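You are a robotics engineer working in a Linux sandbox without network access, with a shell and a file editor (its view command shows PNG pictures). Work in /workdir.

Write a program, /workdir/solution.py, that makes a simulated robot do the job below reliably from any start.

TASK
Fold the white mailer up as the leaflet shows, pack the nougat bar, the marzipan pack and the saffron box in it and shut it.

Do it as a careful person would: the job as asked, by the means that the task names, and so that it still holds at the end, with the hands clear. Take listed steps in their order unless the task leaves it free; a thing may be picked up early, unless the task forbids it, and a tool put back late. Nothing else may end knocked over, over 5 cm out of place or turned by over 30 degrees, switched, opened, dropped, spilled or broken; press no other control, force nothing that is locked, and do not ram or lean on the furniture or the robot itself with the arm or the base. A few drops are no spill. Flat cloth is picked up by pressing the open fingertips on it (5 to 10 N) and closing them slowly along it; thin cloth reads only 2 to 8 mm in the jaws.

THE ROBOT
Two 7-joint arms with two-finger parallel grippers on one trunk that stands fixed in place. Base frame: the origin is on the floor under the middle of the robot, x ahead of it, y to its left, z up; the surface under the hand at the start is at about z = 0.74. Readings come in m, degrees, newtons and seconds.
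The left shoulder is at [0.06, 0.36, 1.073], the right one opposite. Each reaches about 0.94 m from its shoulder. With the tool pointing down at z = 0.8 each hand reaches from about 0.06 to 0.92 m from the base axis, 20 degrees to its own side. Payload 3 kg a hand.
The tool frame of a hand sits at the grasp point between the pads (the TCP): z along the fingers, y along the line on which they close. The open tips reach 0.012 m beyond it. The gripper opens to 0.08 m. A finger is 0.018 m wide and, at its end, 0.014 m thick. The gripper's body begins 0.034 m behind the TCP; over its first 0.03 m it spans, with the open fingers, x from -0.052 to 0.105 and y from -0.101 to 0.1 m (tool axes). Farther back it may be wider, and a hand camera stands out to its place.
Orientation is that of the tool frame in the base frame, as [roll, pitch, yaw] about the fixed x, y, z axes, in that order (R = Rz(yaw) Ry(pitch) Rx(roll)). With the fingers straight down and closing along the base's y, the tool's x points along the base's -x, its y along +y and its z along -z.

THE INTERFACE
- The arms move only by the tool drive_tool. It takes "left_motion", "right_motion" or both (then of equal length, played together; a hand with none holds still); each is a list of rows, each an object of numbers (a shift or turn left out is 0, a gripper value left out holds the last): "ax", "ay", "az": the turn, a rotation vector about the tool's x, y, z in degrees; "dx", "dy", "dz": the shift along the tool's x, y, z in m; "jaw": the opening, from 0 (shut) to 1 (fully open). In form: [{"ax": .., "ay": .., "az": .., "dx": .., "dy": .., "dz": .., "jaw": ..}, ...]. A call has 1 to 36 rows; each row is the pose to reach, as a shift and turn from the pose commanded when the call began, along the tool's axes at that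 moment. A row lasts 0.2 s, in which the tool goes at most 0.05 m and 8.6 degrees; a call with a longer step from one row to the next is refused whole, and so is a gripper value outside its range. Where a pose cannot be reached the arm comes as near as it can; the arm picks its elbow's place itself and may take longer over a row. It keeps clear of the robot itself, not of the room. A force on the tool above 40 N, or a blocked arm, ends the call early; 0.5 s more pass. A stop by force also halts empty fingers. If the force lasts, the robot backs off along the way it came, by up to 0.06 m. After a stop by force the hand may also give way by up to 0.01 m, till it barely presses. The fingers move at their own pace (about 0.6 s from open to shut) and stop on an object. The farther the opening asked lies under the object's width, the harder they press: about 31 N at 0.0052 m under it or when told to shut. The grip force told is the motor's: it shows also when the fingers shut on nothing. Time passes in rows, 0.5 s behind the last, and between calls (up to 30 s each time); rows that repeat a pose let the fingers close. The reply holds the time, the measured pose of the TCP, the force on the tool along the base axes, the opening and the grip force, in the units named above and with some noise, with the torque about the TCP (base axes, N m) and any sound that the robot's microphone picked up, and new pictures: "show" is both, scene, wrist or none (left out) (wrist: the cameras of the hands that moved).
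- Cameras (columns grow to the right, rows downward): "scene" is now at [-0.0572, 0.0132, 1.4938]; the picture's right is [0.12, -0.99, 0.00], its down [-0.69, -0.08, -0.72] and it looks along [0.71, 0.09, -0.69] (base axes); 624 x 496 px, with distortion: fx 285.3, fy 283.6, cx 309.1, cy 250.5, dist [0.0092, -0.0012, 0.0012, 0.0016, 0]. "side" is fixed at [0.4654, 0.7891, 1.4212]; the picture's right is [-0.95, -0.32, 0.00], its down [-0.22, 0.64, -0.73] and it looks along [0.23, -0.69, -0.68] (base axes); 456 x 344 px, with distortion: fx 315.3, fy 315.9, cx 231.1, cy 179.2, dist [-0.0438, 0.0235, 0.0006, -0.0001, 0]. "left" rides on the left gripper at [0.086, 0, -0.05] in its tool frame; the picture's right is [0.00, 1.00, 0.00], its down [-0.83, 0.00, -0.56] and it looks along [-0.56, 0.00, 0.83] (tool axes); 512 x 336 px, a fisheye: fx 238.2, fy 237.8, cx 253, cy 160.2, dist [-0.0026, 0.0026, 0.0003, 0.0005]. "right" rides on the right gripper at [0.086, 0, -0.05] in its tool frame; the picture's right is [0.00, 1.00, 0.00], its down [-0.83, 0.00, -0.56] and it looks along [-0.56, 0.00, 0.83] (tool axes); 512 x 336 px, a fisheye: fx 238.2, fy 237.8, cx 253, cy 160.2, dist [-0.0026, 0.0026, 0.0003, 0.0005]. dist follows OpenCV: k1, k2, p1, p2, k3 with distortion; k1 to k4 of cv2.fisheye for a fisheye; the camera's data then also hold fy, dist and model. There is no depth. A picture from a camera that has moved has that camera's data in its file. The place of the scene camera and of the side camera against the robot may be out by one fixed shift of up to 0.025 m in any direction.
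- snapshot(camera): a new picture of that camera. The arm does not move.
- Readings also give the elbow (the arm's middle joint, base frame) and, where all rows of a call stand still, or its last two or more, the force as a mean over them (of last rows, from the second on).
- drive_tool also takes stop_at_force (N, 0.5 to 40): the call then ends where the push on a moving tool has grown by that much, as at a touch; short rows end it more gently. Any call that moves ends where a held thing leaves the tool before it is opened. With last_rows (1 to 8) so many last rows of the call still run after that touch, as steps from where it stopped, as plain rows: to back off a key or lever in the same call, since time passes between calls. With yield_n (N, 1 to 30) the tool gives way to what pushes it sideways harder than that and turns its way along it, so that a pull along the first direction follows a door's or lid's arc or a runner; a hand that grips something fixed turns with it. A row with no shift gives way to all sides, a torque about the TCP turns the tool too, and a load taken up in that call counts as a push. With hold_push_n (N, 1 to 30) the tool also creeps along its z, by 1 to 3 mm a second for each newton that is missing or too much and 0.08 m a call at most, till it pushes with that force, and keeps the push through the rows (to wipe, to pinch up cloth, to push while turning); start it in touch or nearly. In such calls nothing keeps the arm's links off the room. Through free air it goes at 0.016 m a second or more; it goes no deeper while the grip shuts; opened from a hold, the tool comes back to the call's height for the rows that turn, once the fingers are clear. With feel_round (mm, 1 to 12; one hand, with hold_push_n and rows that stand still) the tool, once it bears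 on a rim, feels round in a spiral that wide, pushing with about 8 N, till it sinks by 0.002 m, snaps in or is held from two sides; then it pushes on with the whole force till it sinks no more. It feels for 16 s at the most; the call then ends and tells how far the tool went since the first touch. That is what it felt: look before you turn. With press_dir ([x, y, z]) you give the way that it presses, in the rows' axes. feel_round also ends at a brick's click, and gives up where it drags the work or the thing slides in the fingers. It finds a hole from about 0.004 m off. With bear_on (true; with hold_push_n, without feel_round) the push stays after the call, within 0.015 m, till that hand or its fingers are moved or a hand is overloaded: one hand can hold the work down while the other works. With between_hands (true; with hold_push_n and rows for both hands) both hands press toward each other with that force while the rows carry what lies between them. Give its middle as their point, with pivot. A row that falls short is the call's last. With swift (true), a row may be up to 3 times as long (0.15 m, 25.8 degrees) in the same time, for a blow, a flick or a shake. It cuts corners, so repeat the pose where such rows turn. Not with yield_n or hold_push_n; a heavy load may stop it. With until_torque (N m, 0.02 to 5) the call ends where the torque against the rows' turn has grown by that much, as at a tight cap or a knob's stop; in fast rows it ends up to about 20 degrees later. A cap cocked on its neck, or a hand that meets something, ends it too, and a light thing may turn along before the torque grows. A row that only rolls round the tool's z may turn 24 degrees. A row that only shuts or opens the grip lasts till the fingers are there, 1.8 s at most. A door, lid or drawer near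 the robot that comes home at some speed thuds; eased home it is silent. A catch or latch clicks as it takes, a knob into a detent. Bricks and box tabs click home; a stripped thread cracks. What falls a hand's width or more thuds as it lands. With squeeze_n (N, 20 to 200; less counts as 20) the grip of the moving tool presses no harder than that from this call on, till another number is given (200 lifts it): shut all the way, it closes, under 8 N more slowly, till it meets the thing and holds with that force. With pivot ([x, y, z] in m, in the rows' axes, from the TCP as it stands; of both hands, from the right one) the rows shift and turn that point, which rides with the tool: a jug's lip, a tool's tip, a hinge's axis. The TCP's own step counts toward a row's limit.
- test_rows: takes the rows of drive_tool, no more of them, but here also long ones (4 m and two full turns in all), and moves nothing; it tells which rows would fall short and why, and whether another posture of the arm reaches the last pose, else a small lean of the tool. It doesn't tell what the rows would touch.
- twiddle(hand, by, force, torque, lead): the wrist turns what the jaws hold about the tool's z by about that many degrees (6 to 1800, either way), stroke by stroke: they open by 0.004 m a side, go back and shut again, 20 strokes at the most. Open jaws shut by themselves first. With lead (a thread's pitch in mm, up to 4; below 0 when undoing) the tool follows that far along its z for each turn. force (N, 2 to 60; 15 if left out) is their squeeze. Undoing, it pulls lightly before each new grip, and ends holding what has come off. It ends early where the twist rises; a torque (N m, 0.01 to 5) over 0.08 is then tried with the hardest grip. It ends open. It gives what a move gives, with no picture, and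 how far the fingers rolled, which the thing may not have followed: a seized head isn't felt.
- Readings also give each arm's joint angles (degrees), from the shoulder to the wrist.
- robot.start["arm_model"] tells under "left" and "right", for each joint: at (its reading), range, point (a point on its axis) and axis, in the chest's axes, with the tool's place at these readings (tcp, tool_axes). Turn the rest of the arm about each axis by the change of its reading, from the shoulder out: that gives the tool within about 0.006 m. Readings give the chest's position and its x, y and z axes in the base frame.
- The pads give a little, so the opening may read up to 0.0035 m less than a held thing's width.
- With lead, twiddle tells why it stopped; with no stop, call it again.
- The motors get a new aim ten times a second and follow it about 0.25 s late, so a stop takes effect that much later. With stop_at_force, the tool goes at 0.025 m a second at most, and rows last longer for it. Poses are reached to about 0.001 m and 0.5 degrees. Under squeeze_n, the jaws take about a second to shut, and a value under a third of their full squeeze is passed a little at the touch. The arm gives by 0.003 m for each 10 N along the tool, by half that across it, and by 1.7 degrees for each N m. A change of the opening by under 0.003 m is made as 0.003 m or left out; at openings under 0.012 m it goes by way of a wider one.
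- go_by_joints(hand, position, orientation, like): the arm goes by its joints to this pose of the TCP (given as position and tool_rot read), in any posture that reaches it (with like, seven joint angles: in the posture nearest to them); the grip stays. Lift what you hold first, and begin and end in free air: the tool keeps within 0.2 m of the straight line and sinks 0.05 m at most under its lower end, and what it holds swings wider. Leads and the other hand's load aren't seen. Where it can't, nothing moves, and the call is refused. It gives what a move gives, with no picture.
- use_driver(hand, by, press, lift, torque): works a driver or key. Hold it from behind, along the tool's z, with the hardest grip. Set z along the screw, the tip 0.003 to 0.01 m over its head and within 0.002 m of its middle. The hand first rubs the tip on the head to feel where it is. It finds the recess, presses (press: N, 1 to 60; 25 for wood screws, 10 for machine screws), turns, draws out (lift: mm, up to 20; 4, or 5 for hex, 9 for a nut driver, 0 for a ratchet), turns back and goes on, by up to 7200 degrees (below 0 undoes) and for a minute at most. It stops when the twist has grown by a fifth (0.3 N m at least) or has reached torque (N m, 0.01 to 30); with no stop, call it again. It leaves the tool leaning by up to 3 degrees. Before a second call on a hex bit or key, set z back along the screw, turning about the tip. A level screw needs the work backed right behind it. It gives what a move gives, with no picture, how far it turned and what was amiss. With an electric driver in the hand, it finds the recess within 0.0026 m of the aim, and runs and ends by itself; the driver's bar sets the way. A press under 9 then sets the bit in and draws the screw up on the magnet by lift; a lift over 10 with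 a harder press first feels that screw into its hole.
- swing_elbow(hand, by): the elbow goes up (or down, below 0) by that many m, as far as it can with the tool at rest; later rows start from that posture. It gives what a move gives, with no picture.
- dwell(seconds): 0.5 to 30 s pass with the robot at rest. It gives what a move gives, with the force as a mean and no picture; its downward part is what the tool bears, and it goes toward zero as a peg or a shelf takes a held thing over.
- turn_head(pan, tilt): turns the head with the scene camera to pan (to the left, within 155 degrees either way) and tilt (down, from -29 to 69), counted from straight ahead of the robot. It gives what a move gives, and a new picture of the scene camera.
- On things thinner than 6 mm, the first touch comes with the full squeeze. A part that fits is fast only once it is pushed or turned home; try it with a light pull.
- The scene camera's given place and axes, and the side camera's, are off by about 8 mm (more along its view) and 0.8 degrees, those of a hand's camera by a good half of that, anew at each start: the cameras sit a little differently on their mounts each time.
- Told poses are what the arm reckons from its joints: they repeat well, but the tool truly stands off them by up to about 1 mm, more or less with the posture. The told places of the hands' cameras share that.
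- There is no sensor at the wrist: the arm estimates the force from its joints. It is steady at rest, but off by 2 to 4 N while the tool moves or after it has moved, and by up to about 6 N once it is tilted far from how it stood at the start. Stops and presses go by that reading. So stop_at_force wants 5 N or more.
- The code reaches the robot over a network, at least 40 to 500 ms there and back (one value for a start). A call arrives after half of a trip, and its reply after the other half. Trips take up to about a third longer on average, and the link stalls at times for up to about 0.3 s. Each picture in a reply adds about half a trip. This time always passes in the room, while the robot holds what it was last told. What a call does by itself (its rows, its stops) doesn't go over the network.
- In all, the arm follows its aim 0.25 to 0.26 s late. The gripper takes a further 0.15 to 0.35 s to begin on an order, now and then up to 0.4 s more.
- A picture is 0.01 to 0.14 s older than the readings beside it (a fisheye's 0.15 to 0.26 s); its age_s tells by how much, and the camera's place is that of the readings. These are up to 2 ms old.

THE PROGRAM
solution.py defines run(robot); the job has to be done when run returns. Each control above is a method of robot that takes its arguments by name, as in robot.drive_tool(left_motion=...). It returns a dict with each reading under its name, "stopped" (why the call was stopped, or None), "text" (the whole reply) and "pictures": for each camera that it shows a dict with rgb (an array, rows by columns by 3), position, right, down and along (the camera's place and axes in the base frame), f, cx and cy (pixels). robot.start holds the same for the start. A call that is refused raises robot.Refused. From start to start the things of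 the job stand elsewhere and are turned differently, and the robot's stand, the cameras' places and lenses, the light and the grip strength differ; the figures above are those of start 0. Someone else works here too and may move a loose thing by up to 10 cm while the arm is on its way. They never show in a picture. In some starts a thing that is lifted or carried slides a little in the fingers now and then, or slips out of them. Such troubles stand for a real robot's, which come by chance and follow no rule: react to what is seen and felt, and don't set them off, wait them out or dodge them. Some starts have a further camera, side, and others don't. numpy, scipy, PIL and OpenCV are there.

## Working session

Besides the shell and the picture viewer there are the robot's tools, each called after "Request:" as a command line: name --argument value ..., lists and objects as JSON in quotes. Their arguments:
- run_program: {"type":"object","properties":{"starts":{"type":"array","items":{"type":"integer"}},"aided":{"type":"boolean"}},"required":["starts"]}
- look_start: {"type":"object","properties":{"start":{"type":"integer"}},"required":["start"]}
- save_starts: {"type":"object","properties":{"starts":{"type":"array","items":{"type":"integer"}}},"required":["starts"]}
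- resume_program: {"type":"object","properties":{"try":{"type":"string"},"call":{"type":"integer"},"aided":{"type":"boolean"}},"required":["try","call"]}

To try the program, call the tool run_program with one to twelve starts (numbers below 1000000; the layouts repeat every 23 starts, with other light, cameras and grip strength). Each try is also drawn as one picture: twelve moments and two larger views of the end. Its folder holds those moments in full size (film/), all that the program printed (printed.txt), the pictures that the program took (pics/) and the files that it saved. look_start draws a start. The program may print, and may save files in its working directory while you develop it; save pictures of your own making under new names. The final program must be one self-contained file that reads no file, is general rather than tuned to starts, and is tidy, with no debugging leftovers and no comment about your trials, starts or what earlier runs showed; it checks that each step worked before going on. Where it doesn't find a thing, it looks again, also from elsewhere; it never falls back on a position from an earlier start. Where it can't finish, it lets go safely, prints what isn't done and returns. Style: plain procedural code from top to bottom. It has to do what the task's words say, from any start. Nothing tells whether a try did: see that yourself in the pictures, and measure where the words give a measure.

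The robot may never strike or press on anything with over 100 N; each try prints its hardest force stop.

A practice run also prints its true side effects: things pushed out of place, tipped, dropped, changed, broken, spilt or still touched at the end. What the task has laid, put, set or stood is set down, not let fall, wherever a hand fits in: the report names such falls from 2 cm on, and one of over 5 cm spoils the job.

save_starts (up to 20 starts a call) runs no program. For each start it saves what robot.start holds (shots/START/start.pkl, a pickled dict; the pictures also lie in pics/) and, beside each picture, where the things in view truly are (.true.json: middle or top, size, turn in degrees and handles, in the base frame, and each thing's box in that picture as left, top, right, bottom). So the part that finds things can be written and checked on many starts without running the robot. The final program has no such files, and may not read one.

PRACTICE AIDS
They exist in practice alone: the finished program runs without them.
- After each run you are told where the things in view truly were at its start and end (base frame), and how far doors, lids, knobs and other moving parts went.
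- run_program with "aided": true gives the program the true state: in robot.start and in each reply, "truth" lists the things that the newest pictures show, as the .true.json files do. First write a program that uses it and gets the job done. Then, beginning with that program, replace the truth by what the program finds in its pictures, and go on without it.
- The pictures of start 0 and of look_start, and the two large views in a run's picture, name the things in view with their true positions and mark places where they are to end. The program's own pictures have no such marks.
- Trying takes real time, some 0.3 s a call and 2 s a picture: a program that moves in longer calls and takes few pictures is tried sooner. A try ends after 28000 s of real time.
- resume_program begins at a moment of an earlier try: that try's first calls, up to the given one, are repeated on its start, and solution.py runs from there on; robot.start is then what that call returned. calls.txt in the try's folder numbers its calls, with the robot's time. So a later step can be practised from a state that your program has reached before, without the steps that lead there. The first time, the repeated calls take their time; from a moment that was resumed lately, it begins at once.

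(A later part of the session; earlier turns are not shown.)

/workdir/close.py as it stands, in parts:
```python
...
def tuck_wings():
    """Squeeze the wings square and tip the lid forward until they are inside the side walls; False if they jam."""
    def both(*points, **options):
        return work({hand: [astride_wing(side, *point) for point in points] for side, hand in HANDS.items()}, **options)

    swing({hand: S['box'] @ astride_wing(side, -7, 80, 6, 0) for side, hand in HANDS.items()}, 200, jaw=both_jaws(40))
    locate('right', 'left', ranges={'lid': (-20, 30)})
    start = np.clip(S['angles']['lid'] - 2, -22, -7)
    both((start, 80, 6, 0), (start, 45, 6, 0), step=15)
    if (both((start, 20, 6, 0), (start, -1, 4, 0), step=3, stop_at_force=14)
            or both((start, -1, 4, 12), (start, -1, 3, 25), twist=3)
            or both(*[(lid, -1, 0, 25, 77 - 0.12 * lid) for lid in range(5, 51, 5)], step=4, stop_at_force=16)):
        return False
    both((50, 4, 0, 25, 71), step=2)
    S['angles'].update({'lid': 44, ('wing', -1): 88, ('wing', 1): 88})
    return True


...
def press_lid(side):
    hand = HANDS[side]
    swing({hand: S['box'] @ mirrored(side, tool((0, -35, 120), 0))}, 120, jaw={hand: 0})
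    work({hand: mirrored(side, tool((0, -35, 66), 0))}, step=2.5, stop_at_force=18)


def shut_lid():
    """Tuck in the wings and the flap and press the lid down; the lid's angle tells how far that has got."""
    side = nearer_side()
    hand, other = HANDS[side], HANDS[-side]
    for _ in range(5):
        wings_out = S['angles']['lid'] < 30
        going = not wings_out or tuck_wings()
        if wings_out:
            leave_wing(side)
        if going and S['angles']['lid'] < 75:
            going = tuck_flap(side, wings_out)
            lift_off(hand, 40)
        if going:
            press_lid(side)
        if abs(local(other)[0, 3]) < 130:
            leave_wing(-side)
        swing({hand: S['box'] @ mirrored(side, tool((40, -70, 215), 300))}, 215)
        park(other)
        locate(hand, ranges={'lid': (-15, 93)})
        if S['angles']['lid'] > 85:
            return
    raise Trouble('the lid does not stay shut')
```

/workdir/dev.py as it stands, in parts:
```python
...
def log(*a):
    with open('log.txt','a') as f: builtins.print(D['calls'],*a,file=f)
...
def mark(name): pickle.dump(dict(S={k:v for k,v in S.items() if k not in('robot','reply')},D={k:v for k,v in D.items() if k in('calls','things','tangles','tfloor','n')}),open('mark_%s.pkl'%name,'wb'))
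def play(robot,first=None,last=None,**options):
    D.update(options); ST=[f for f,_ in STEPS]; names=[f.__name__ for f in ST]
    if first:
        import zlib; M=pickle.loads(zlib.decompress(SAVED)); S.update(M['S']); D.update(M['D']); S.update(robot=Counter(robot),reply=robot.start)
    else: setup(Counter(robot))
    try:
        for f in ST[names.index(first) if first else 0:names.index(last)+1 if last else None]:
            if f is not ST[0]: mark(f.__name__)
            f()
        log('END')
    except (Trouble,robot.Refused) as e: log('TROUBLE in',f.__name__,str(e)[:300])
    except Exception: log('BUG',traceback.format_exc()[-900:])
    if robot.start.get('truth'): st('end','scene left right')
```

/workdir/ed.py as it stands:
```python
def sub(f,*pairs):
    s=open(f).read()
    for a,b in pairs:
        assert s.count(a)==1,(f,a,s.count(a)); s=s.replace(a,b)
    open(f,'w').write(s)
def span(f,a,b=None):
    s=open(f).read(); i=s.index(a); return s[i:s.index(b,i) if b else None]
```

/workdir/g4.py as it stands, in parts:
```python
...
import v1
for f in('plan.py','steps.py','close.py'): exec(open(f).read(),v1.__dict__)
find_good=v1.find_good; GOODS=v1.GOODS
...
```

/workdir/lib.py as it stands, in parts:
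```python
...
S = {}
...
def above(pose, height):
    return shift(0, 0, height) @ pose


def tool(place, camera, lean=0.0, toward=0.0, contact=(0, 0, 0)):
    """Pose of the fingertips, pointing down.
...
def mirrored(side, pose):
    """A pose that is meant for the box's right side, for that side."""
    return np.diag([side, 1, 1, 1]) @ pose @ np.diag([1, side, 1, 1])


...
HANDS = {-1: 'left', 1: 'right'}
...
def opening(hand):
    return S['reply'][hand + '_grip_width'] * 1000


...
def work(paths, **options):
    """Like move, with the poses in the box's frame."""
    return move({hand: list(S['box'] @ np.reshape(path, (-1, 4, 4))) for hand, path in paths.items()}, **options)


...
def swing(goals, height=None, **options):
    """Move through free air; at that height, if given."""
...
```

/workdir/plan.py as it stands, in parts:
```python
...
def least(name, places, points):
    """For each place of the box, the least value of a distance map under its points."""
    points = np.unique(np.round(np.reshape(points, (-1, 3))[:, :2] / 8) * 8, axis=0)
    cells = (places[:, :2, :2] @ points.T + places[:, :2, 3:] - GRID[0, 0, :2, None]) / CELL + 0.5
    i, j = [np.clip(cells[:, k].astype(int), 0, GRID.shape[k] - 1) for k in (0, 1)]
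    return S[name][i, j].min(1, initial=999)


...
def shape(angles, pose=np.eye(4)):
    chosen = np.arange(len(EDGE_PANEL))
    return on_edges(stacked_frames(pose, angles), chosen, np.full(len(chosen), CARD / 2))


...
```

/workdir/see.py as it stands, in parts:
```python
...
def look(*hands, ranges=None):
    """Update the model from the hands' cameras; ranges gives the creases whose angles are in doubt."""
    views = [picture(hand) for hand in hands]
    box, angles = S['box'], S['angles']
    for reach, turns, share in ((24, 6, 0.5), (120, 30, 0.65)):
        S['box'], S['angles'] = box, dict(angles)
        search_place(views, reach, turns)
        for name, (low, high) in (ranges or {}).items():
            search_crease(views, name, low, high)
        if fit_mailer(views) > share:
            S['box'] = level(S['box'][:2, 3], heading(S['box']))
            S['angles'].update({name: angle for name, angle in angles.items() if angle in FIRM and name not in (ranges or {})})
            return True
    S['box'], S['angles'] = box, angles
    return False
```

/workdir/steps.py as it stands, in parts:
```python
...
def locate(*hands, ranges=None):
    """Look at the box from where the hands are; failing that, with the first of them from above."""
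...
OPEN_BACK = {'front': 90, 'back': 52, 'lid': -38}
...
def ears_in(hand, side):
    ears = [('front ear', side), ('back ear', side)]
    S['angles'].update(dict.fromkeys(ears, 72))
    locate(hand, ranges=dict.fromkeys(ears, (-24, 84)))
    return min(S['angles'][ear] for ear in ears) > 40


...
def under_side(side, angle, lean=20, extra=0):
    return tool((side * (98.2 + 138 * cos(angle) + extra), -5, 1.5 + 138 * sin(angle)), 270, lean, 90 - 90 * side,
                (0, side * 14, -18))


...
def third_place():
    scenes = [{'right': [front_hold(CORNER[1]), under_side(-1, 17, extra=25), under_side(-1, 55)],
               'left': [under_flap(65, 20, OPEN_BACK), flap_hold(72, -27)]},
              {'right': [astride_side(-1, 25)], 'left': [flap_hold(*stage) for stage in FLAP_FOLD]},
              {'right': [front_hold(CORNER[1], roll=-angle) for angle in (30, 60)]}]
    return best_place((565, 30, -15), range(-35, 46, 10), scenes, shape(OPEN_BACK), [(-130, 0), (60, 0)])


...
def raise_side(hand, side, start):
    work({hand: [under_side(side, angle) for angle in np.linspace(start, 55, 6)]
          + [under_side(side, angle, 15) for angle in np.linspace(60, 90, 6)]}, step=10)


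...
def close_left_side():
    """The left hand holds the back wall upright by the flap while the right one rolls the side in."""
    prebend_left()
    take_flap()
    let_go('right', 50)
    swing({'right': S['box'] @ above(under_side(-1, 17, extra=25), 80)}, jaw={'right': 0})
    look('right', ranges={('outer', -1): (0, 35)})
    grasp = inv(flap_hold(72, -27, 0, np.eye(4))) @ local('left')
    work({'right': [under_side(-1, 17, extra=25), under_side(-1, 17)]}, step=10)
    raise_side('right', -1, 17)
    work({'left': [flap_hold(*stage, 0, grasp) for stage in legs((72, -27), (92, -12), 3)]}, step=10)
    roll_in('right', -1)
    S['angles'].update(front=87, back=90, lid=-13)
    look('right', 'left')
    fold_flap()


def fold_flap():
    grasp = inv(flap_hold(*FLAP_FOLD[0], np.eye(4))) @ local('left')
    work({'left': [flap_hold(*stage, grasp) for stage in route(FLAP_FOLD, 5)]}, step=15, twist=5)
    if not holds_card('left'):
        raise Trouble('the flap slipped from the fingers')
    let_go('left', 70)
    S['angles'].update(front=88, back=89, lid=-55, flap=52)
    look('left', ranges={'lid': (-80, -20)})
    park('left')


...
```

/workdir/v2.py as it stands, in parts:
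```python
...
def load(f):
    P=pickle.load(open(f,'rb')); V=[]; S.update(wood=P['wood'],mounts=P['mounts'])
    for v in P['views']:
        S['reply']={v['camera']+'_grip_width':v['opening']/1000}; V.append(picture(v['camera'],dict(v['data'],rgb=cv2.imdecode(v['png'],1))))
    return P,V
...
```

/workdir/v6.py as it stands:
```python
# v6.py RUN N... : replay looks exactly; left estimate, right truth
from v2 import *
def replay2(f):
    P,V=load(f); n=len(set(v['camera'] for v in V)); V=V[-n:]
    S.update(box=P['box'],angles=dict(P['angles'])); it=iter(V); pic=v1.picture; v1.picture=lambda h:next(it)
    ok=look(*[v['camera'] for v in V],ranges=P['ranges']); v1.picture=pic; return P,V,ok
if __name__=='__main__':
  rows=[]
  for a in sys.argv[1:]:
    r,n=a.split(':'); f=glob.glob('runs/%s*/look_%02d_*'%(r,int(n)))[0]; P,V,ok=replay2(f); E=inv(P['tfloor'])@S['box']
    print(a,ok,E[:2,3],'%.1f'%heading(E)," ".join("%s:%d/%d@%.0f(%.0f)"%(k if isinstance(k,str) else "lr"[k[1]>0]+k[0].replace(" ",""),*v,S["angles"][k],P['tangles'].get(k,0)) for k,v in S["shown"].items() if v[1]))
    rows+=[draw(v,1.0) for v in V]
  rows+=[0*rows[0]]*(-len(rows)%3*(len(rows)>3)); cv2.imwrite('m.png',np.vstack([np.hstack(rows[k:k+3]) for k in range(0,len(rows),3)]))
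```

View /workdir/m.png

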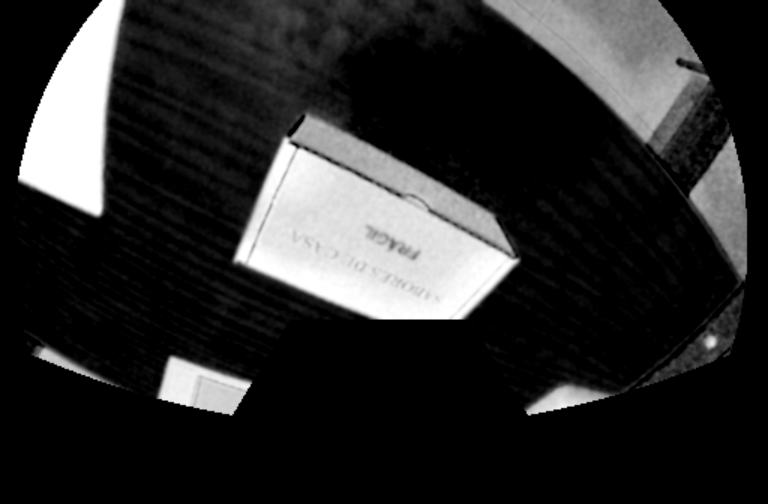

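```bash
cd /workdir; python3 v6.py 096_start8:13 096_start2:12 096_start2:10
```

```text
096_start8:13 False [-2.1  6.8] -0.1 back:1/31@90(91) flap:3/14@0(2) rfrontear:1/10@-17(-18) rbackear:1/4@0(1) router:0/3@0(1) rinner:4/9@0(1) rwing:0/7@0(1)
096_start2:12 True [-1.5  0.5] 0.0 floor:0/1@0(0) front:42/60@88(88) lfrontear:0/4@90(90) ltop:0/4@90(85) rfrontear:18/19@-14(-14) router:9/9@0(2) rinner:4/4@0(0)
096_start2:10 True [ 5.8 -3.1] 0.7 front:23/30@90(90) lid:1/1@-38(-37) flap:22/29@0(1) lfrontear:4/4@76(81) louter:7/9@20(19) rfrontear:16/41@-18(-14) router:12/16@0(2) rinner:36/36@0(0) rwing:22/22@0(0)
```

View /workdir/m.png

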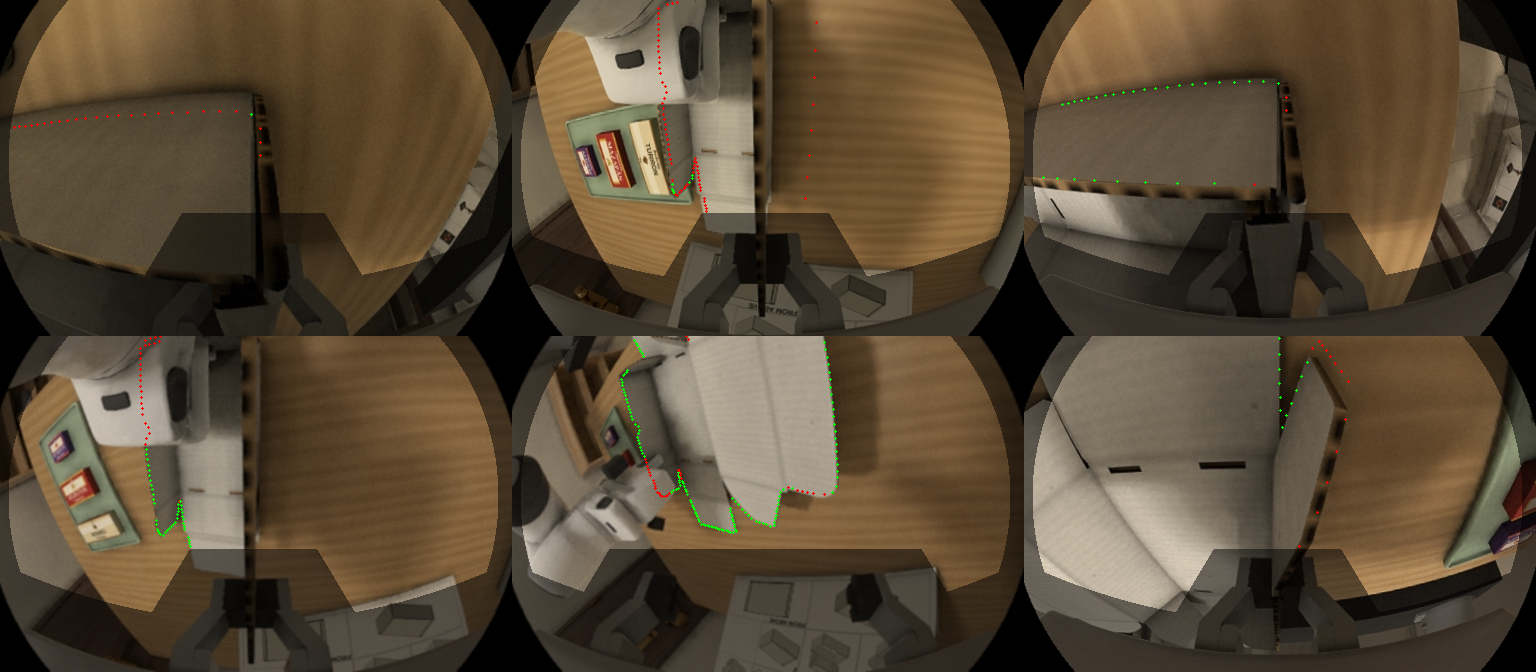

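```bash
cd /workdir; python3 - <<'E'
from ed import *
sub('see.py',("""    for reach, turns, share in ((24, 6, 0.5), (120, 30, 0.65)):
""","""    held = any(1.2 < opening(hand) < 12 for hand in HANDS.values())
    for reach, turns, share in ((24, 6, 0.5), (120, 30, 0.65))[:2 - held]:
"""))
sub('steps.py',("shape(OPEN_BACK), [(-130, 0), (60, 0)])","shape(OPEN_BACK), [(-118, 0), (60, 0)])"),
("""    swing({'right': S['box'] @ above(under_side(-1, 17, extra=25), 80)}, jaw={'right': 0})
    look('right', ranges={('outer', -1): (0, 35)})
""","""    swing({'right': S['box'] @ above(under_side(-1, 17, extra=25), 80)}, jaw={'right': 0})
    look('right', ranges={('outer', -1): (0, 35)})
    overhangs = least('to_edge', S['box'][None], [(-195, -5, 0)])[0] < 0
    start = -4 if overhangs else 14
"""),
("""    work({'right': [under_side(-1, 17, extra=25), under_side(-1, 17)]}, step=10)
    raise_side('right', -1, 17)
""","""    work({'right': [under_side(-1, start, extra=25), under_side(-1, start)]}, step=10)
    raise_side('right', -1, start)
"""),
("np.linspace(start, 55, 6)]","np.linspace(start, 55, 8)]"),
("S['angles'].update(front=87, back=90, lid=-13)","S['angles'].update(front=90, back=90, lid=-13)"),
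("S['angles'].update(front=88, back=89, lid=-55, flap=52)","S['angles'].update(lid=-55, flap=52)"),
("""    S['angles'].update(dict.fromkeys(ears, 72))
    locate(hand, ranges=dict.fromkeys(ears, (-24, 84)))""","""    S['angles'].update(dict.fromkeys(ears, 80))
    locate(hand, ranges=dict.fromkeys(ears, (-24, 90)))"""))
sub('close.py',("S['angles'].update({'lid': 44, ('wing', -1): 88, ('wing', 1): 88})","S['angles'].update({'lid': 44, ('wing', -1): 90, ('wing', 1): 90})"),
("""    work({hand: mirrored(side, tool((0, -35, 66), 0))}, step=2.5, stop_at_force=18)
""","""    work({hand: mirrored(side, tool((0, -35, 66), 0))}, step=2.5, stop_at_force=18)
    S['angles'].update(lid=90, flap=90)
"""),
("tool((40, -70, 215), 300)","tool((90, -10, 215), 0)"))
sub('dev.py',("def play(robot","def play(robot"))
E
./mk
```

```text
(no output)
```

Request:
run_program --starts '[14,10,16,11]' --aided true

```text
start 14: the program ran to its end; ended at 587 s after 290 calls; force stops 0; side effects: none; picture: runs/097_start14/film.png
truly, at the start (base frame, m): white mailer middle [0.574, 0.238, 0.741], turned 25.0 degrees; nougat bar middle [0.481, -0.03, 0.754], turned -10.0 degrees; white mailer inside top [0.573, 0.242, 0.743], turned 25.0 degrees; marzipan pack middle [0.466, -0.114, 0.755], turned -10.0 degrees; saffron box middle [0.452, -0.198, 0.754], turned -10.0 degrees; white mailer right back ear middle [0.646, 0.369, 0.741], turned to 0.0 degrees (shut 90.0, open 0.0); white mailer back wall middle [0.536, 0.32, 0.741], turned to -0.0 degrees (shut 90.0, open 0.0); white mailer right outer wall middle [0.694, 0.294, 0.741], turned to -0.0 degrees (shut 90.0, open 0.0); white mailer right lid wing middle [0.601, 0.447, 0.741], turned to 0.0 degrees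 (shut 90.0, open 0.0); white mailer right wall top middle [0.727, 0.31, 0.741], turned to 0.0 degrees (shut 90.0, open 0.0); white mailer lid middle [0.499, 0.4, 0.741], turned to -0.0 degrees (shut 90.0, open 0.0); white mailer right inner wall middle [0.76, 0.325, 0.741], turned to 0.0 degrees (shut 90.0, open 0.0); white mailer right front ear middle [0.72, 0.209, 0.741], turned to -0.0 degrees (shut 90.0, open 0.0); white mailer front wall middle [0.612, 0.157, 0.741], turned to 0.0 degrees (shut 90.0, open 0.0); white mailer left back ear middle [0.428, 0.268, 0.741], turned to 0.0 degrees (shut 90.0, open 0.0); goods tray middle [0.466, -0.114, 0.746], turned -10.0 degrees
truly, at the end (base frame, m): white mailer middle [0.44, 0.171, 0.741], turned -91.0 degrees; nougat bar middle [0.446, 0.167, 0.769], turned 87.0 degrees; white mailer inside top [0.444, 0.171, 0.743], turned -91.0 degrees; marzipan pack middle [0.441, 0.204, 0.752], turned -1.0 degrees; saffron box middle [0.444, 0.131, 0.751], turned 1.0 degrees; white mailer left lid wing middle [0.486, 0.274, 0.865], turned to 48.9 degrees (shut 90.0, open 0.0); white mailer left wall top middle [0.441, 0.266, 0.809], turned to 89.8 degrees (shut 90.0, open 0.0); white mailer right lid wing middle [0.484, 0.067, 0.865], turned to 47.1 degrees (shut 90.0, open 0.0); white mailer tuck flap middle [0.49, 0.171, 0.94], turned to 48.8 degrees (shut 90.0, open 0.0); white mailer left outer wall middle [0.441, 0.27, 0.775], turned to 89.6 degrees (shut 90.0, open 0.0); white mailer left inner wall middle [0.441, 0.262, 0.776], turned to 89.6 degrees (shut 90.0, open 0.0); white mailer left back ear middle [0.472, 0.266, 0.774], turned to 89.5 degrees (shut 90.0, open 0.0); white mailer left front ear middle [0.409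, 0.267, 0.774], turned to 89.5 degrees (shut 90.0, open 0.0); white mailer lid middle [0.503, 0.171, 0.863], turned to -6.4 degrees (shut 90.0, open 0.0); white mailer right wall top middle [0.439, 0.076, 0.808], turned to 91.9 degrees (shut 90.0, open 0.0); white mailer back wall middle [0.497, 0.171, 0.775], turned to 89.6 degrees (shut 90.0, open 0.0)
truly, parts that move: white mailer right back ear turns from 90 (shut) to 0 (open) degrees: 0 at the start, 0 to 172 on the way, 89.5 at the end; white mailer back wall turns from 90 (shut) to 0 (open) degrees: -0 at the start, -0 to 91.5 on the way, 89.6 at the end; white mailer right outer wall turns from 90 (shut) to 0 (open) degrees: -0 at the start, -0 to 90.4 on the way, 89.6 at the end; white mailer right lid wing turns from 90 (shut) to 0 (open) degrees: 0 at the start, -26.3 to 47.1 on the way, 47.1 at the end; white mailer right wall top turns from 90 (shut) to 0 (open) degrees: 0 at the start, 0 to 98.2 on the way, 91.9 at the end; white mailer lid turns from 90 (shut) to 0 (open) degrees: -0 at the start, -89 to 14.3 on the way, -6.4 at the end; white mailer right inner wall turns from 90 (shut) to 0 (open) degrees: 0 at the start, 0 to 101 on the way, 87.5 at the end; white mailer right front ear turns from 90 (shut) to 0 (open) degrees: -0 at the start, -39.8 to 169.6 on the way, 89.5 at the end

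start 10: the program ran to its end; ended at 464 s after 208 calls; force stops 0; side effects: parcel marzipan is still touched; picture: runs/097_start10/film.png
truly, at the start (base frame, m): white mailer middle [0.677, 0.221, 0.741], turned -47.0 degrees; nougat bar middle [0.84, -0.095, 0.754], turned -40.0 degrees; white mailer inside top [0.68, 0.224, 0.743], turned -47.0 degrees; marzipan pack middle [0.785, -0.16, 0.755], turned -40.0 degrees; saffron box middle [0.73, -0.224, 0.754], turned -40.0 degrees; white mailer left outer wall middle [0.587, 0.318, 0.741], turned to -0.0 degrees (shut 90.0, open 0.0); white mailer left wall top middle [0.562, 0.345, 0.741], turned to -0.0 degrees (shut 90.0, open 0.0); white mailer left inner wall middle [0.538, 0.371, 0.741], turned to 0.0 degrees (shut 90.0, open 0.0); white mailer left back ear middle [0.661, 0.369, 0.741], turned to 0.0 degrees (shut 90.0, open 0.0); white mailer left front ear middle [0.531, 0.249, 0.741], turned to -0.0 degrees (shut 90.0, open 0.0); white mailer back wall middle [0.743, 0.282, 0.741], turned to -0.0 degrees (shut 90.0, open 0.0); white mailer left lid wing middle [0.732, 0.424, 0.741], turned to 0.0 degrees (shut 90.0, open 0.0); white mailer front wall middle [0.611, 0.16, 0.741], turned to 0.0 degrees (shut 90.0, open 0.0); white mailer lid middle [0.808, 0.342, 0.741], turned to -0.0 degrees (shut 90.0, open 0.0); goods tray middle [0.785, -0.16, 0.746], turned -40.0 degrees; white mailer right back ear middle [0.824, 0.193, 0.741], turned to 0.0 degrees (shut 90.0, open 0.0)
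truly, at the end (base frame, m): white mailer middle [0.338, 0.251, 0.089], turned -72.0 degrees; nougat bar middle [0.839, -0.098, 0.754], turned -40.0 degrees; white mailer inside top [0.334, 0.249, 0.09], turned -72.0 degrees; marzipan pack middle [0.441, 0.161, 1.006], turned -2.0 degrees; saffron box middle [0.73, -0.228, 0.754], turned -40.0 degrees
truly, parts that move: white mailer left outer wall turns from 90 (shut) to 0 (open) degrees: -0 at the start, -0.2 to 90.4 on the way, 89.6 at the end; white mailer left wall top turns from 90 (shut) to 0 (open) degrees: -0 at the start, -0 to 97.8 on the way, 88.3 at the end; white mailer left inner wall turns from 90 (shut) to 0 (open) degrees: 0 at the start, 0 to 108.8 on the way, 91.1 at the end; white mailer left back ear turns from 90 (shut) to 0 (open) degrees: 0 at the start, 0 to 120.6 on the way, 89.5 at the end; white mailer left front ear turns from 90 (shut) to 0 (open) degrees: -0 at the start, -36.1 to 165.9 on the way, 89.5 at the end; white mailer back wall turns from 90 (shut) to 0 (open) degrees: -0 at the start, -0 to 92.3 on the way, 89.2 at the end; white mailer left lid wing turns from 90 (shut) to 0 (open) degrees: 0 at the start, -0.2 to 1.9 on the way, 0.4 at the end; white mailer front wall turns from 90 (shut) to 0 (open) degrees: 0 at the start, 0 to 151.8 on the way, 89.4 at the end

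start 16: the program ran to its end; ended at 40 s after 25 calls; force stops 0; side effects: parcel lid is still touched; picture: runs/097_start16/film.png
truly, at the start (base frame, m): white mailer middle [0.499, 0.045, 0.741], turned -124.0 degrees; nougat bar middle [0.481, -0.235, 0.754], turned 59.0 degrees; white mailer inside top [0.502, 0.043, 0.743], turned -124.0 degrees; marzipan pack middle [0.554, -0.278, 0.755], turned 59.0 degrees; saffron box middle [0.627, -0.322, 0.754], turned 59.0 degrees; white mailer front wall middle [0.425, 0.096, 0.741], turned to 0.0 degrees (shut 90.0, open 0.0); white mailer back wall middle [0.574, -0.005, 0.741], turned to -0.0 degrees (shut 90.0, open 0.0); goods tray middle [0.554, -0.278, 0.746], turned 59.0 degrees; white mailer left outer wall middle [0.573, 0.155, 0.741], turned to -0.0 degrees (shut 90.0, open 0.0); white mailer left front ear middle [0.493, 0.194, 0.741], turned to -0.0 degrees (shut 90.0, open 0.0); white mailer right outer wall middle [0.425, -0.064, 0.741], turned to -0.0 degrees (shut 90.0, open 0.0); white mailer right front ear middle [0.358, -0.004, 0.741], turned to -0.0 degrees (shut 90.0, open 0.0); white mailer left back ear middle [0.64, 0.095, 0.741], turned to 0.0 degrees (shut 90.0, open 0.0); white mailer left wall top middle [0.594, 0.185, 0.741], turned to 0.0 degrees (shut 90.0, open 0.0); white mailer right back ear middle [0.505, -0.104, 0.741], turned to 0.0 degrees (shut 90.0, open 0.0); white mailer right wall top middle [0.404, -0.095, 0.741], turned to 0.0 degrees (shut 90.0, open 0.0)
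truly, at the end (base frame, m): white mailer middle [0.503, 0.044, 0.748], turned -124.0 degrees; nougat bar middle [0.481, -0.235, 0.754], turned 59.0 degrees; white mailer inside top [0.507, 0.041, 0.749], turned -124.0 degrees; marzipan pack middle [0.554, -0.278, 0.755], turned 59.0 degrees; saffron box middle [0.627, -0.322, 0.754], turned 59.0 degrees; white mailer lid middle [0.652, -0.055, 0.741], turned to 0.1 degrees (shut 90.0, open 0.0); white mailer right front ear middle [0.364, -0.008, 0.758], turned to -0.0 degrees (shut 90.0, open 0.0); white mailer right lid wing middle [0.59, -0.148, 0.742], turned to 0.1 degrees (shut 90.0, open 0.0); white mailer front wall middle [0.429, 0.093, 0.758], turned to 0.6 degrees (shut 90.0, open 0.0); white mailer back wall middle [0.578, -0.006, 0.742], turned to 6.2 degrees (shut 90.0, open 0.0); white mailer tuck flap middle [0.723, -0.101, 0.741], turned to 0.0 degrees (shut 90.0, open 0.0); white mailer right back ear middle [0.511, -0.105, 0.742], turned to 0.0 degrees (shut 90.0, open 0.0); white mailer right outer wall middle [0.43, -0.066, 0.748], turned to 0.0 degrees (shut 90.0, open 0.0); white mailer left lid wing middle [0.714, 0.039, 0.742], turned to 0.0 degrees (shut 90.0, open 0.0); white mailer right wall top middle [0.41, -0.097, 0.748], turned to -0.0 degrees (shut 90.0, open 0.0); white mailer right inner wall middle [0.39, -0.127, 0.748], turned to -0.0 degrees (shut 90.0, open 0.0)
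truly, parts that move: white mailer front wall turns from 90 (shut) to 0 (open) degrees: 0 at the start, 0 to 14.6 on the way, 0.6 at the end; white mailer back wall turns from 90 (shut) to 0 (open) degrees: -0 at the start, -0 to 30.5 on the way, 6.2 at the end; white mailer left outer wall turns from 90 (shut) to 0 (open) degrees: -0 at the start, -0 to -0 on the way, -0 at the end; white mailer left front ear turns from 90 (shut) to 0 (open) degrees: -0 at the start, -0 to -0 on the way, -0 at the end; white mailer right outer wall turns from 90 (shut) to 0 (open) degrees: -0 at the start, -0 to -0 on the way, 0 at the end; white mailer right front ear turns from 90 (shut) to 0 (open) degrees: -0 at the start, -0 to -0 on the way, -0 at the end; white mailer left back ear turns from 90 (shut) to 0 (open) degrees: 0 at the start, 0 to 0 on the way, -0 at the end; white mailer left wall top turns from 90 (shut) to 0 (open) degrees: 0 at the start, 0 to 0 on the way, 0 at the end

start 11: the program ran to its end; ended at 55 s after 32 calls; force stops 0; side effects: parcel front is still touched; picture: runs/097_start11/film.png
truly, at the start (base frame, m): white mailer middle [0.582, -0.038, 0.741], turned 39.0 degrees; nougat bar middle [0.558, -0.394, 0.754], turned 138.0 degrees; white mailer inside top [0.58, -0.035, 0.743], turned 39.0 degrees; marzipan pack middle [0.615, -0.331, 0.755], turned 138.0 degrees; saffron box middle [0.673, -0.269, 0.754], turned 138.0 degrees; white mailer right back ear middle [0.62, 0.106, 0.741], turned to 0.0 degrees (shut 90.0, open 0.0); white mailer right lid wing middle [0.558, 0.171, 0.741], turned to 0.0 degrees (shut 90.0, open 0.0); white mailer back wall middle [0.526, 0.032, 0.741], turned to -0.0 degrees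 (shut 90.0, open 0.0); white mailer lid middle [0.47, 0.101, 0.741], turned to -0.0 degrees (shut 90.0, open 0.0); white mailer right outer wall middle [0.685, 0.045, 0.741], turned to -0.0 degrees (shut 90.0, open 0.0); white mailer left inner wall middle [0.422, -0.167, 0.741], turned to 0.0 degrees (shut 90.0, open 0.0); white mailer right wall top middle [0.714, 0.068, 0.741], turned to 0.0 degrees (shut 90.0, open 0.0); white mailer right inner wall middle [0.742, 0.09, 0.741], turned to 0.0 degrees (shut 90.0, open 0.0); goods tray middle [0.615, -0.331, 0.746], turned 138.0 degrees; white mailer left wall top middle [0.451, -0.144, 0.741], turned to 0.0 degrees (shut 90.0, open 0.0); white mailer tuck flap middle [0.417, 0.167, 0.741], turned to -0.0 degrees (shut 90.0, open 0.0)
truly, at the end (base frame, m): white mailer middle [0.582, -0.037, 0.747], turned 39.0 degrees; nougat bar middle [0.558, -0.394, 0.754], turned 138.0 degrees; white mailer inside top [0.58, -0.034, 0.749], turned 39.0 degrees; marzipan pack middle [0.615, -0.331, 0.755], turned 138.0 degrees; saffron box middle [0.673, -0.269, 0.754], turned 138.0 degrees; white mailer right front ear middle [0.711, -0.006, 0.785], turned to -0.0 degrees (shut 90.0, open 0.0); white mailer front wall middle [0.618, -0.081, 0.787], turned to 83.1 degrees (shut 90.0, open 0.0); white mailer right outer wall middle [0.685, 0.046, 0.748], turned to 0.3 degrees (shut 90.0, open 0.0); white mailer right wall top middle [0.714, 0.069, 0.748], turned to -0.0 degrees (shut 90.0, open 0.0); white mailer right inner wall middle [0.742, 0.091, 0.748], turned to -0.0 degrees (shut 90.0, open 0.0); white mailer right back ear middle [0.621, 0.107, 0.744], turned to 0.0 degrees (shut 90.0, open 0.0); white mailer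 back wall middle [0.526, 0.033, 0.744], turned to 10.1 degrees (shut 90.0, open 0.0); white mailer lid middle [0.471, 0.102, 0.752], turned to 1.4 degrees (shut 90.0, open 0.0); white mailer left front ear middle [0.524, -0.156, 0.785], turned to -0.0 degrees (shut 90.0, open 0.0); white mailer tuck flap middle [0.419, 0.168, 0.761], turned to 1.3 degrees (shut 90.0, open 0.0); white mailer right lid wing middle [0.559, 0.172, 0.752], turned to 0.1 degrees (shut 90.0, open 0.0)
truly, parts that move: white mailer right back ear turns from 90 (shut) to 0 (open) degrees: 0 at the start, 0 to 0 on the way, 0 at the end; white mailer right lid wing turns from 90 (shut) to 0 (open) degrees: 0 at the start, 0 to 0.1 on the way, 0.1 at the end; white mailer back wall turns from 90 (shut) to 0 (open) degrees: -0 at the start, -0 to 32.1 on the way, 10.1 at the end; white mailer lid turns from 90 (shut) to 0 (open) degrees: -0 at the start, -0 to 15 on the way, 1.4 at the end; white mailer right outer wall turns from 90 (shut) to 0 (open) degrees: -0 at the start, -0 to 0.3 on the way, 0.3 at the end; white mailer left inner wall turns from 90 (shut) to 0 (open) degrees: 0 at the start, 0 to 0 on the way, 0 at the end; white mailer right wall top turns from 90 (shut) to 0 (open) degrees: 0 at the start, 0 to 0 on the way, -0 at the end; white mailer right inner wall turns from 90 (shut) to 0 (open) degrees: 0 at the start, 0 to 0 on the way, -0 at the end
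```

```bash
cd /workdir; cat > lq <<'E'
#!/bin/bash
# terse log: hides good looks
for r in "$@"; do for d in /workdir/runs/$r*; do echo "== ${d##*/}"; python3 - "$d/log.txt" <<'P'
import sys,re
for l in open(sys.argv[1]):
    m=re.search(r' ok (\d+)/(\d+) was \[ *(-?\d+) +(-?\d+)\] (-?\d+) err \[ *(-?[\d.]+) +(-?[\d.]+) *\] (-?[\d.]+)',l)
    if m:
        g=list(map(float,m.groups())); off=[abs(int(x)) for x in re.findall(r'\(([+-]\d+)\)',l)]
        if g[0]>0.6*g[1] and max(abs(g[2]),abs(g[3]))<(20 if 'fold_front' in l else 9) and max(abs(g[5]),abs(g[6]))<4.5 and abs(g[7])<2 and max(off+[0])<(30 if 'ears_in' in l else 10): continue
    m=re.search(r'good .*array\(\[ *(-?[\d.]+) *, *(-?[\d.]+) *\]\), (-?\d+)',l)
    if m and max(abs(float(x)) for x in m.groups())<5: continue
    print(l.rstrip()[:210])
P
done; done
E
chmod +x lq; ./lq 097; for s in 14 10 16 11; do echo; tail -4 runs/097_start$s/moves.txt | cut -c1-260; done
```

```text
== 097_start10
9 survey [677 221] -47 err [ 0.5 -0.3] -0.2 [2.3 0.6 9.9 0.1 0.1 0.2] [ 5.2  0.7  4.   0.4  0.1 -0.4]
9 plan 0 1 -70 [-0.4  0.4  0.8]
29 slide [558 116] -20
72 slide [608 114] -85
88 slide [637 114] -15
105 close_left_side ok 91/152 was [ 2 -2] 1 err [-3.   0.7] 0.3 tilt [1 1] est 0  BW=70(+7) L=-27 lO=0(+5)
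126 close_left_side ok 68/93 was [-3 10] 0 err [4.5 0.6] -0.3   FW=88 L=-14 TF=3(-3) lT=82(+8) lI=99(-9)
133 slide [580 150] 100
142 slide [580 150] 100
175 slide [570 100] -90
196 lay_in FAIL 25/110 was [1 0] -0 err [0.8 0. ] -0.0  STALE
199 lay_in FAIL 3/122 was [1 0] -0 err [0.8 0. ] -0.0  STALE
202 lay_in FAIL 18/128 was [1 0] -0 err [0.8 0. ] -0.0  STALE
205 lay_in FAIL 9/144 was [1 0] -0 err [0.8 0. ] -0.0  STALE
205 TROUBLE in pack_goods the mailer is not where it should be
208 end l[-300  -29  270] F[-2  1 -1] w24 r[ -61 -129  260] F[ 4 -2 -3] w49 box [-1  0  0] [0 0 0] |
== 097_start11
9 survey [582 -38] 39 err [0.8 0.2] 0.0 [ 3.6  3.5 -0.5 -0.2  0.2 -0.2] [ 2.1 -1.7  8.4  0.2  0.3  0. ]
9 plan 0 1 70 [-0.6  0.   0.8]
29 TROUBLE in take_blank left hand out of reach, approached as far as the arm can: row 3 (row 3: the arm would meet the other arm; short by 0.036 m and 0.0 degrees)
32 end l[ 40 170 184] F[-1  0  0] w0 r[ 70 -57  44] F[ 0 -1  2] w3 box [1 1 6] [-6  0  0] | FW=83 BW=10
== 097_start14
9 survey [574 238] 25 err [-0.7  0.4] -0.0 [ 1.9 -0.8 -5.2 -0.   0.4 -0.2] [ 1.1 -1.2  8.8 -0.   0.1 -0.5]
9 plan 0 1 -40 [0.  0.6 0.8]
30 slide [498 164] -40
73 slide [560 270] -65
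89 slide [505 150] 15
129 slide [544 174] 100
138 slide [544 174] 100
168 slide [438 172] -90
175 pack_goods ok 55/91 was [-1  2] 0 err [ 0.2 23.2] -0.1   FW=89 L=-56 rI=87(+3)
189 lay_in ok 106/152 was [ 0 23] -0 err [ 0.2 -0.3] 0.2   FW=89 L=-56
249 pinch_wings ok 192/264 was [-1  0] 0 err [1.4 1.8] 0.1   L=-62 rI=87(+3) rW=-11(+11)
257 pinch_wings ok 148/169 was [22 43] 0 err [ 0.6 -0. ] -0.1   L=-56 rW=-12(+12)
265 pinch_wings ok 152/214 was [30 35] 1 err [2.1 0.2] -1.0   L=-49(-10) rW=-12(+12)
269 slide [438 172] -90
276 pinch_wings ok 155/232 was [1 0] 0 err [2.3 1.5] 0.3   L=-49 rW=-12(+12)
286 fold_wings FAIL 96/218 was [ 1 -1] 1 err [ 0.9 -0.6] 0.7
287 TROUBLE in fold_wings right hand out of reach, approached as far as the arm can: row 5 (row 5: the arm would meet the other arm; short by 0.02 m and 7.0 degrees)
290 end l[-142   13  177] F[-1  3 -5] w40 r[122   3 260] F[-1  0 -1] w40 box [-1  1  0] [ 0  0 -1] | L=-6 TF=49 lW=49 rW=47 mar[-33   1  12] saf[40  4 11] nou[ 4  6 29]
== 097_start16
9 survey [499  45] -124 err [-0.   0.2] -0.1 [ 1.3  5.5 -8.   0.2  0.1 -0.1] [-0.3 -4.5  2.8  0.1 -0.   0.1]
9 plan 0 -1 70 [-0.   0.3  1. ]
22 TROUBLE in take_blank left hand out of reach, approached as far as the arm can: row 3 (row 3: joint 6 at its end (1 is at the shoulder); short by 0.007 m and 0.0 degrees)
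25 end l[  70 -100   44] F[-1 -1  0] w80 r[ 38 174   5] F[ 3  1 16] w0 box [-3  4  6] [-6  0  1] | BW=6

281 fold_wings/play l[-106   46  129] F[-3  1 -1] w3 r[105  46 134] F[ 2 -1 13] w3 [ 101   67  -87  161  129   85 -108] [  60   23  -12  119  159    8 -147] 
282 grip_both/let_go_both l[-106   46  129] F[ 1  2 -3] w40 r[105  46 134] F[ 0 -1  0] w40 [ 101   67  -87  161  129   85 -109] [  60   23  -12  119  159    8 -147] 
283 let_go_both/fold_wings l[-142   12  176] F[ 0  2 -4] w40 r[142  13 176] F[-2 -1 -2] w40 [ 104   70 -100  168  118   91 -108] [  69   12  -21  129  157    6 -146] 
287 swing/locate l[-142   13  177] F[-1  3 -5] w40 r[122   3 260] F[-1  0 -1] w40 [ 104   69 -100  168  118   92 -109] [143  18 -89 139  76  10 -51] 

193 swing/lay_in l[-300  -29  270] F[-3  1  0] w24 r[-32   2 102] F[ 1  0 -2] w49 [ 45 -12 -48 135 -11  53 -46] [32 47 15 81 -6 59 46]  heard: thud
197 swing/locate l[-300  -29  270] F[-3  0  1] w24 r[  0 -69 260] F[ 1  1 -2] w49 [ 45 -12 -48 135 -11  53 -46] [ 32  19  16 104  -6  59  51] 
200 swing/locate l[-300  -29  270] F[-2  0  0] w24 r[  61 -129  259] F[ 0  1 -2] w49 [ 45 -12 -48 135 -11  53 -46] [ 30   4  17 123  -2  53  48] 
203 swing/locate l[-300  -29  270] F[-2  1 -1] w24 r[ -61 -129  260] F[ 4 -2 -3] w49 [ 45 -12 -48 135 -11  53 -46] [ 37  21  19 101  -8  60  60] 

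19 scoop/take_blank l[ 70 -51 108] F[ -1 -15   7] w62 r[ 38 174   5] F[ 2  3 15] w0 [ 45  12  -1 139  -1  26 -79] [   7   47   17   99    3   45 -128] 
20 scoop/take_blank l[  70 -120   92] F[-1  0 -2] w60 r[ 38 174   5] F[ 3  2 16] w0 [ 45   7   0 153  -3  18 -76] [   7   47   17   99    3   45 -128] 
21 scoop/take_blank l[  70 -101   61] F[-2 -2  0] w80 r[ 38 174   5] F[ 1  1 15] w0 [ 81  26 -34 160  -9 -31 -62] [   7   47   17   99    3   45 -128] 
22 scoop/take_blank l[  70 -100   44] F[-1 -1  0] w80 r[ 38 174   5] F[ 3  1 16] w0 [ 70  28 -21 158   0 -33 -70] [   7   47   17   99    3   45 -128] 

26 lift_off/scoop l[ 41 170 113] F[-1 -1  0] w0 r[ 70 -39 122] F[-1  0  0] w3 [ 37  14  -3 137 -64  37 -51] [ -12   56   44   82    0   64 -198] 
27 take_blank/play l[ 40 170 113] F[-1 -1  0] w0 r[ 70 -81  52] F[-1  0  3] w3 [ 37  14  -3 137 -64  37 -51] [ -10   64   40   76   -4   63 -202] 
28 take_blank/play l[ 40 170 113] F[-1 -1  0] w0 r[ 70 -57  43] F[ 0 -1  2] w3 [ 37  14  -3 137 -64  37 -51] [   9   49   22   91  -23   44 -178] 
29 swing/park l[ 40 170 184] F[-1  0  0] w0 r[ 70 -57  44] F[ 0 -1  2] w3 [ 37   4  -1 138 -56  42 -61] [   9   49   22   91  -23   44 -178] 
```

```bash
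cd /workdir; sed -n '/^17[3-9] /,/^193 /p' runs/097_start10/moves.txt | cut -c1-190; grep -n "^18[0-9]\|^19[0-3]" runs/097_start10/log.txt | cut -c1-150; cat g1.py; ls runs/097_start10 | grep look | tail -9 | tr '\n' ' '; python3 -c "
import json,glob
for s in (10,14,2,16,11):
    j=json.load(open(glob.glob('shots/%d/pics/*scene.true.json'%s)[0])); j=j if isinstance(j,list) else j.get('things',j)
    print(s,[(t['name'],t['centre'],t.get('size'),t.get('yaw')) for t in j if 'mailer' not in t['name'] and t['name'] not in('nougat bar','saffron box','marzipan pack')])
" | cut -c1-600
```

```text
173 back_off/let_go l[96 -4 24] F[ 2 -1  0] w9 r[-85 -61 100] F[ 0  1 -2] w30 [ -56   64   66  125  -80   56 -108] [ 18  48  18  85  12  44 -79] 
174 close_right_side/play l[95 -4 24] F[ 2 -2  0] w10 r[-231  -32  160] F[0 1 0] w30 [ -56   64   66  125  -79   56 -108] [  5  31  18 103  17  47 -92] 
175 swing/park l[95 -4 24] F[ 3 -1  1] w9 r[-457  152  280] F[-1  0 -1] w30 [ -56   64   66  125  -79   56 -108] [ -2 -12   6 138   1  54   3] 
176 slide/slide l[-134   52   26] F[2 0 0] w10 r[-457  152  280] F[ 0  0 -1] w30 [-18  61  57 108 -66  53  68] [ -2 -12   6 138   1  54   3] 
177 slide/slide l[-137   45   24] F[2 1 1] w10 r[-457  152  280] F[ 0  0 -1] w30 [-16  61  56 106 -65  54  72] [ -2 -12   6 138   1  54   3] 
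178 grip/leave_side l[94 -7 24] F[-2  0  0] w24 r[429 -49 280] F[ 0  0 -1] w30 [-16  61  56 106 -65  54  72] [ -2 -12   6 138   1  54   3] 
179 bear_on/leave_side l[98 -6 23] F[-4 -2 22] w24 r[429 -49 281] F[ 0  0 -1] w30 [-16  61  56 106 -66  53  72] [ -2 -12   6 138   1  54   3] 
180 back_off/leave_side l[ 95  -7 123] F[-1 -1  0] w24 r[429 -49 280] F[ 1  0 -2] w30 [-22  53  66 108 -57  60  69] [ -2 -12   6 138   1  54   3] 
183 pack_goods/play l[ 15  -2 162] F[0 1 0] w24 r[429 -40 280] F[ 2  0 -1] w30 [-38  47  74 118 -54  60  62] [ -2 -12   6 138   1  54   3] 
184 travel/pack_goods l[-300  -29  270] F[-1  2  0] w24 r[429 -40 280] F[ 1 -1  0] w30 [ 45 -12 -49 135 -11  53 -46] [ -2 -12   6 138   1  54   3] 
185 swing/search_good l[-301  -29  270] F[-2  2  1] w24 r[263 116 220] F[ 1 -1 -1] w30 [ 45 -12 -49 135 -11  53 -46] [  7  24  12 102  -6  55  21] 
187 swing/pick l[-300  -29  270] F[-2  1  2] w24 r[261 216 110] F[ 1  0 -1] w68 [ 45 -12 -49 135 -11  53 -46] [10 53  6 67  2 65 53] 
189 swing/pick l[-300  -29  270] F[-3  1  2] w24 r[257 219  34] F[ 1  0 -1] w68 [ 45 -12 -49 135 -11  53 -46] [11 62  5 63  2 60 52] 
190 pick/pack l[-300  -29  270] F[-3  1  2] w24 r[257 219  10] F[ 2 -1  2] w68 [ 45 -12 -49 135 -11  53 -46] [11 64  5 62  2 58 51] 
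191 grip/pick l[-300  -29  270] F[-3  1  2] w24 r[257 219  10] F[ 2 -2  1] w49 [ 45 -12 -49 135 -11  53 -46] [11 64  6 62  2 58 51] 
192 pick/pack l[-300  -29  270] F[-2  1  2] w24 r[257 218  40] F[ 0  0 -2] w49 [ 45 -12 -49 135 -11  53 -46] [10 61  6 64  2 60 51] 
193 swing/lay_in l[-300  -29  270] F[-3  1  0] w24 r[-32   2 102] F[ 1  0 -2] w49 [ 45 -12 -48 135 -11  53 -46] [32 47 15 81 -6 59 46]  heard: thud
24:182 pack_goods ok 51/54 was [0 4] 0 err [0.8 0.5] -0.4   FW=89 L=-53 
25:186 good marzipan pack 0.48 [ 785 -163  755] (array([-3.9, -3.9]), 0)
26:188 good marzipan pack 0.85 [ 785 -163  755] (array([-4.2,  0.4]), 1)
from v2 import *
ims=[]
for n in sys.argv[2:]:
    f=glob.glob('runs/%s*/look_%02d_*'%(sys.argv[1],int(n)))[0]; P,V=load(f); ims.append(cv2.resize(V[-1]['rgb'][...,::-1],None,fx=1.3,fy=1.3))
ims+=[0*ims[0]]*(len(ims)%2); cv2.imwrite('m.png',np.vstack([np.hstack(ims[k:k+2]) for k in range(0,len(ims),2)]))
look_15_fold_right_ears.pkl look_16_ears_in.pkl look_17_pack_goods.pkl look_18_marz.pkl look_19_marz.pkl look_20_lay_in.pkl look_21_lay_in.pkl look_22_lay_in.pkl look_23_lay_in.pkl 10 [('goods tray', [0.785, -0.16, 0.746], [0.17, 0.27, 0.012], -40.0)]
14 [('goods tray', [0.466, -0.114, 0.746], [0.17, 0.27, 0.012], -10.0)]
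2 [('goods tray', [0.588, -0.269, 0.746], [0.17, 0.27, 0.012], -85.0)]
16 [('goods tray', [0.554, -0.278, 0.746], [0.17, 0.27, 0.012], 59.0)]
11 [('goods tray', [0.615, -0.331, 0.746], [0.17, 0.27, 0.012], 138.0)]
```

View /workdir/runs/097_start10/film/10_417s.png

```text
The path /workdir/runs/097_start10/film/10_417s.png does not exist. Please provide a valid path.
```

```bash
cd /workdir; ls runs/097_start10/film; python3 g1.py 097_start10 17 20; python3 - <<'E'
import cv2,glob,numpy as np
f=sorted(glob.glob('runs/097_start10/film/*'))
a=[cv2.imread(x) for x in f[9:11]]; a=[cv2.resize(x,(665,int(665*x.shape[0]/x.shape[1]))) for x in a]; m=cv2.imread('m.png')
cv2.imwrite('m.png',np.vstack([m[:,:1330],np.hstack(a)]))
E
```

```text
00_0s.png
01_35s.png
02_73s.png
03_104s.png
04_137s.png
05_195s.png
06_233s.png
07_299s.png
08_375s.png
09_449s.png
10_458s.png
11_464s.png
```

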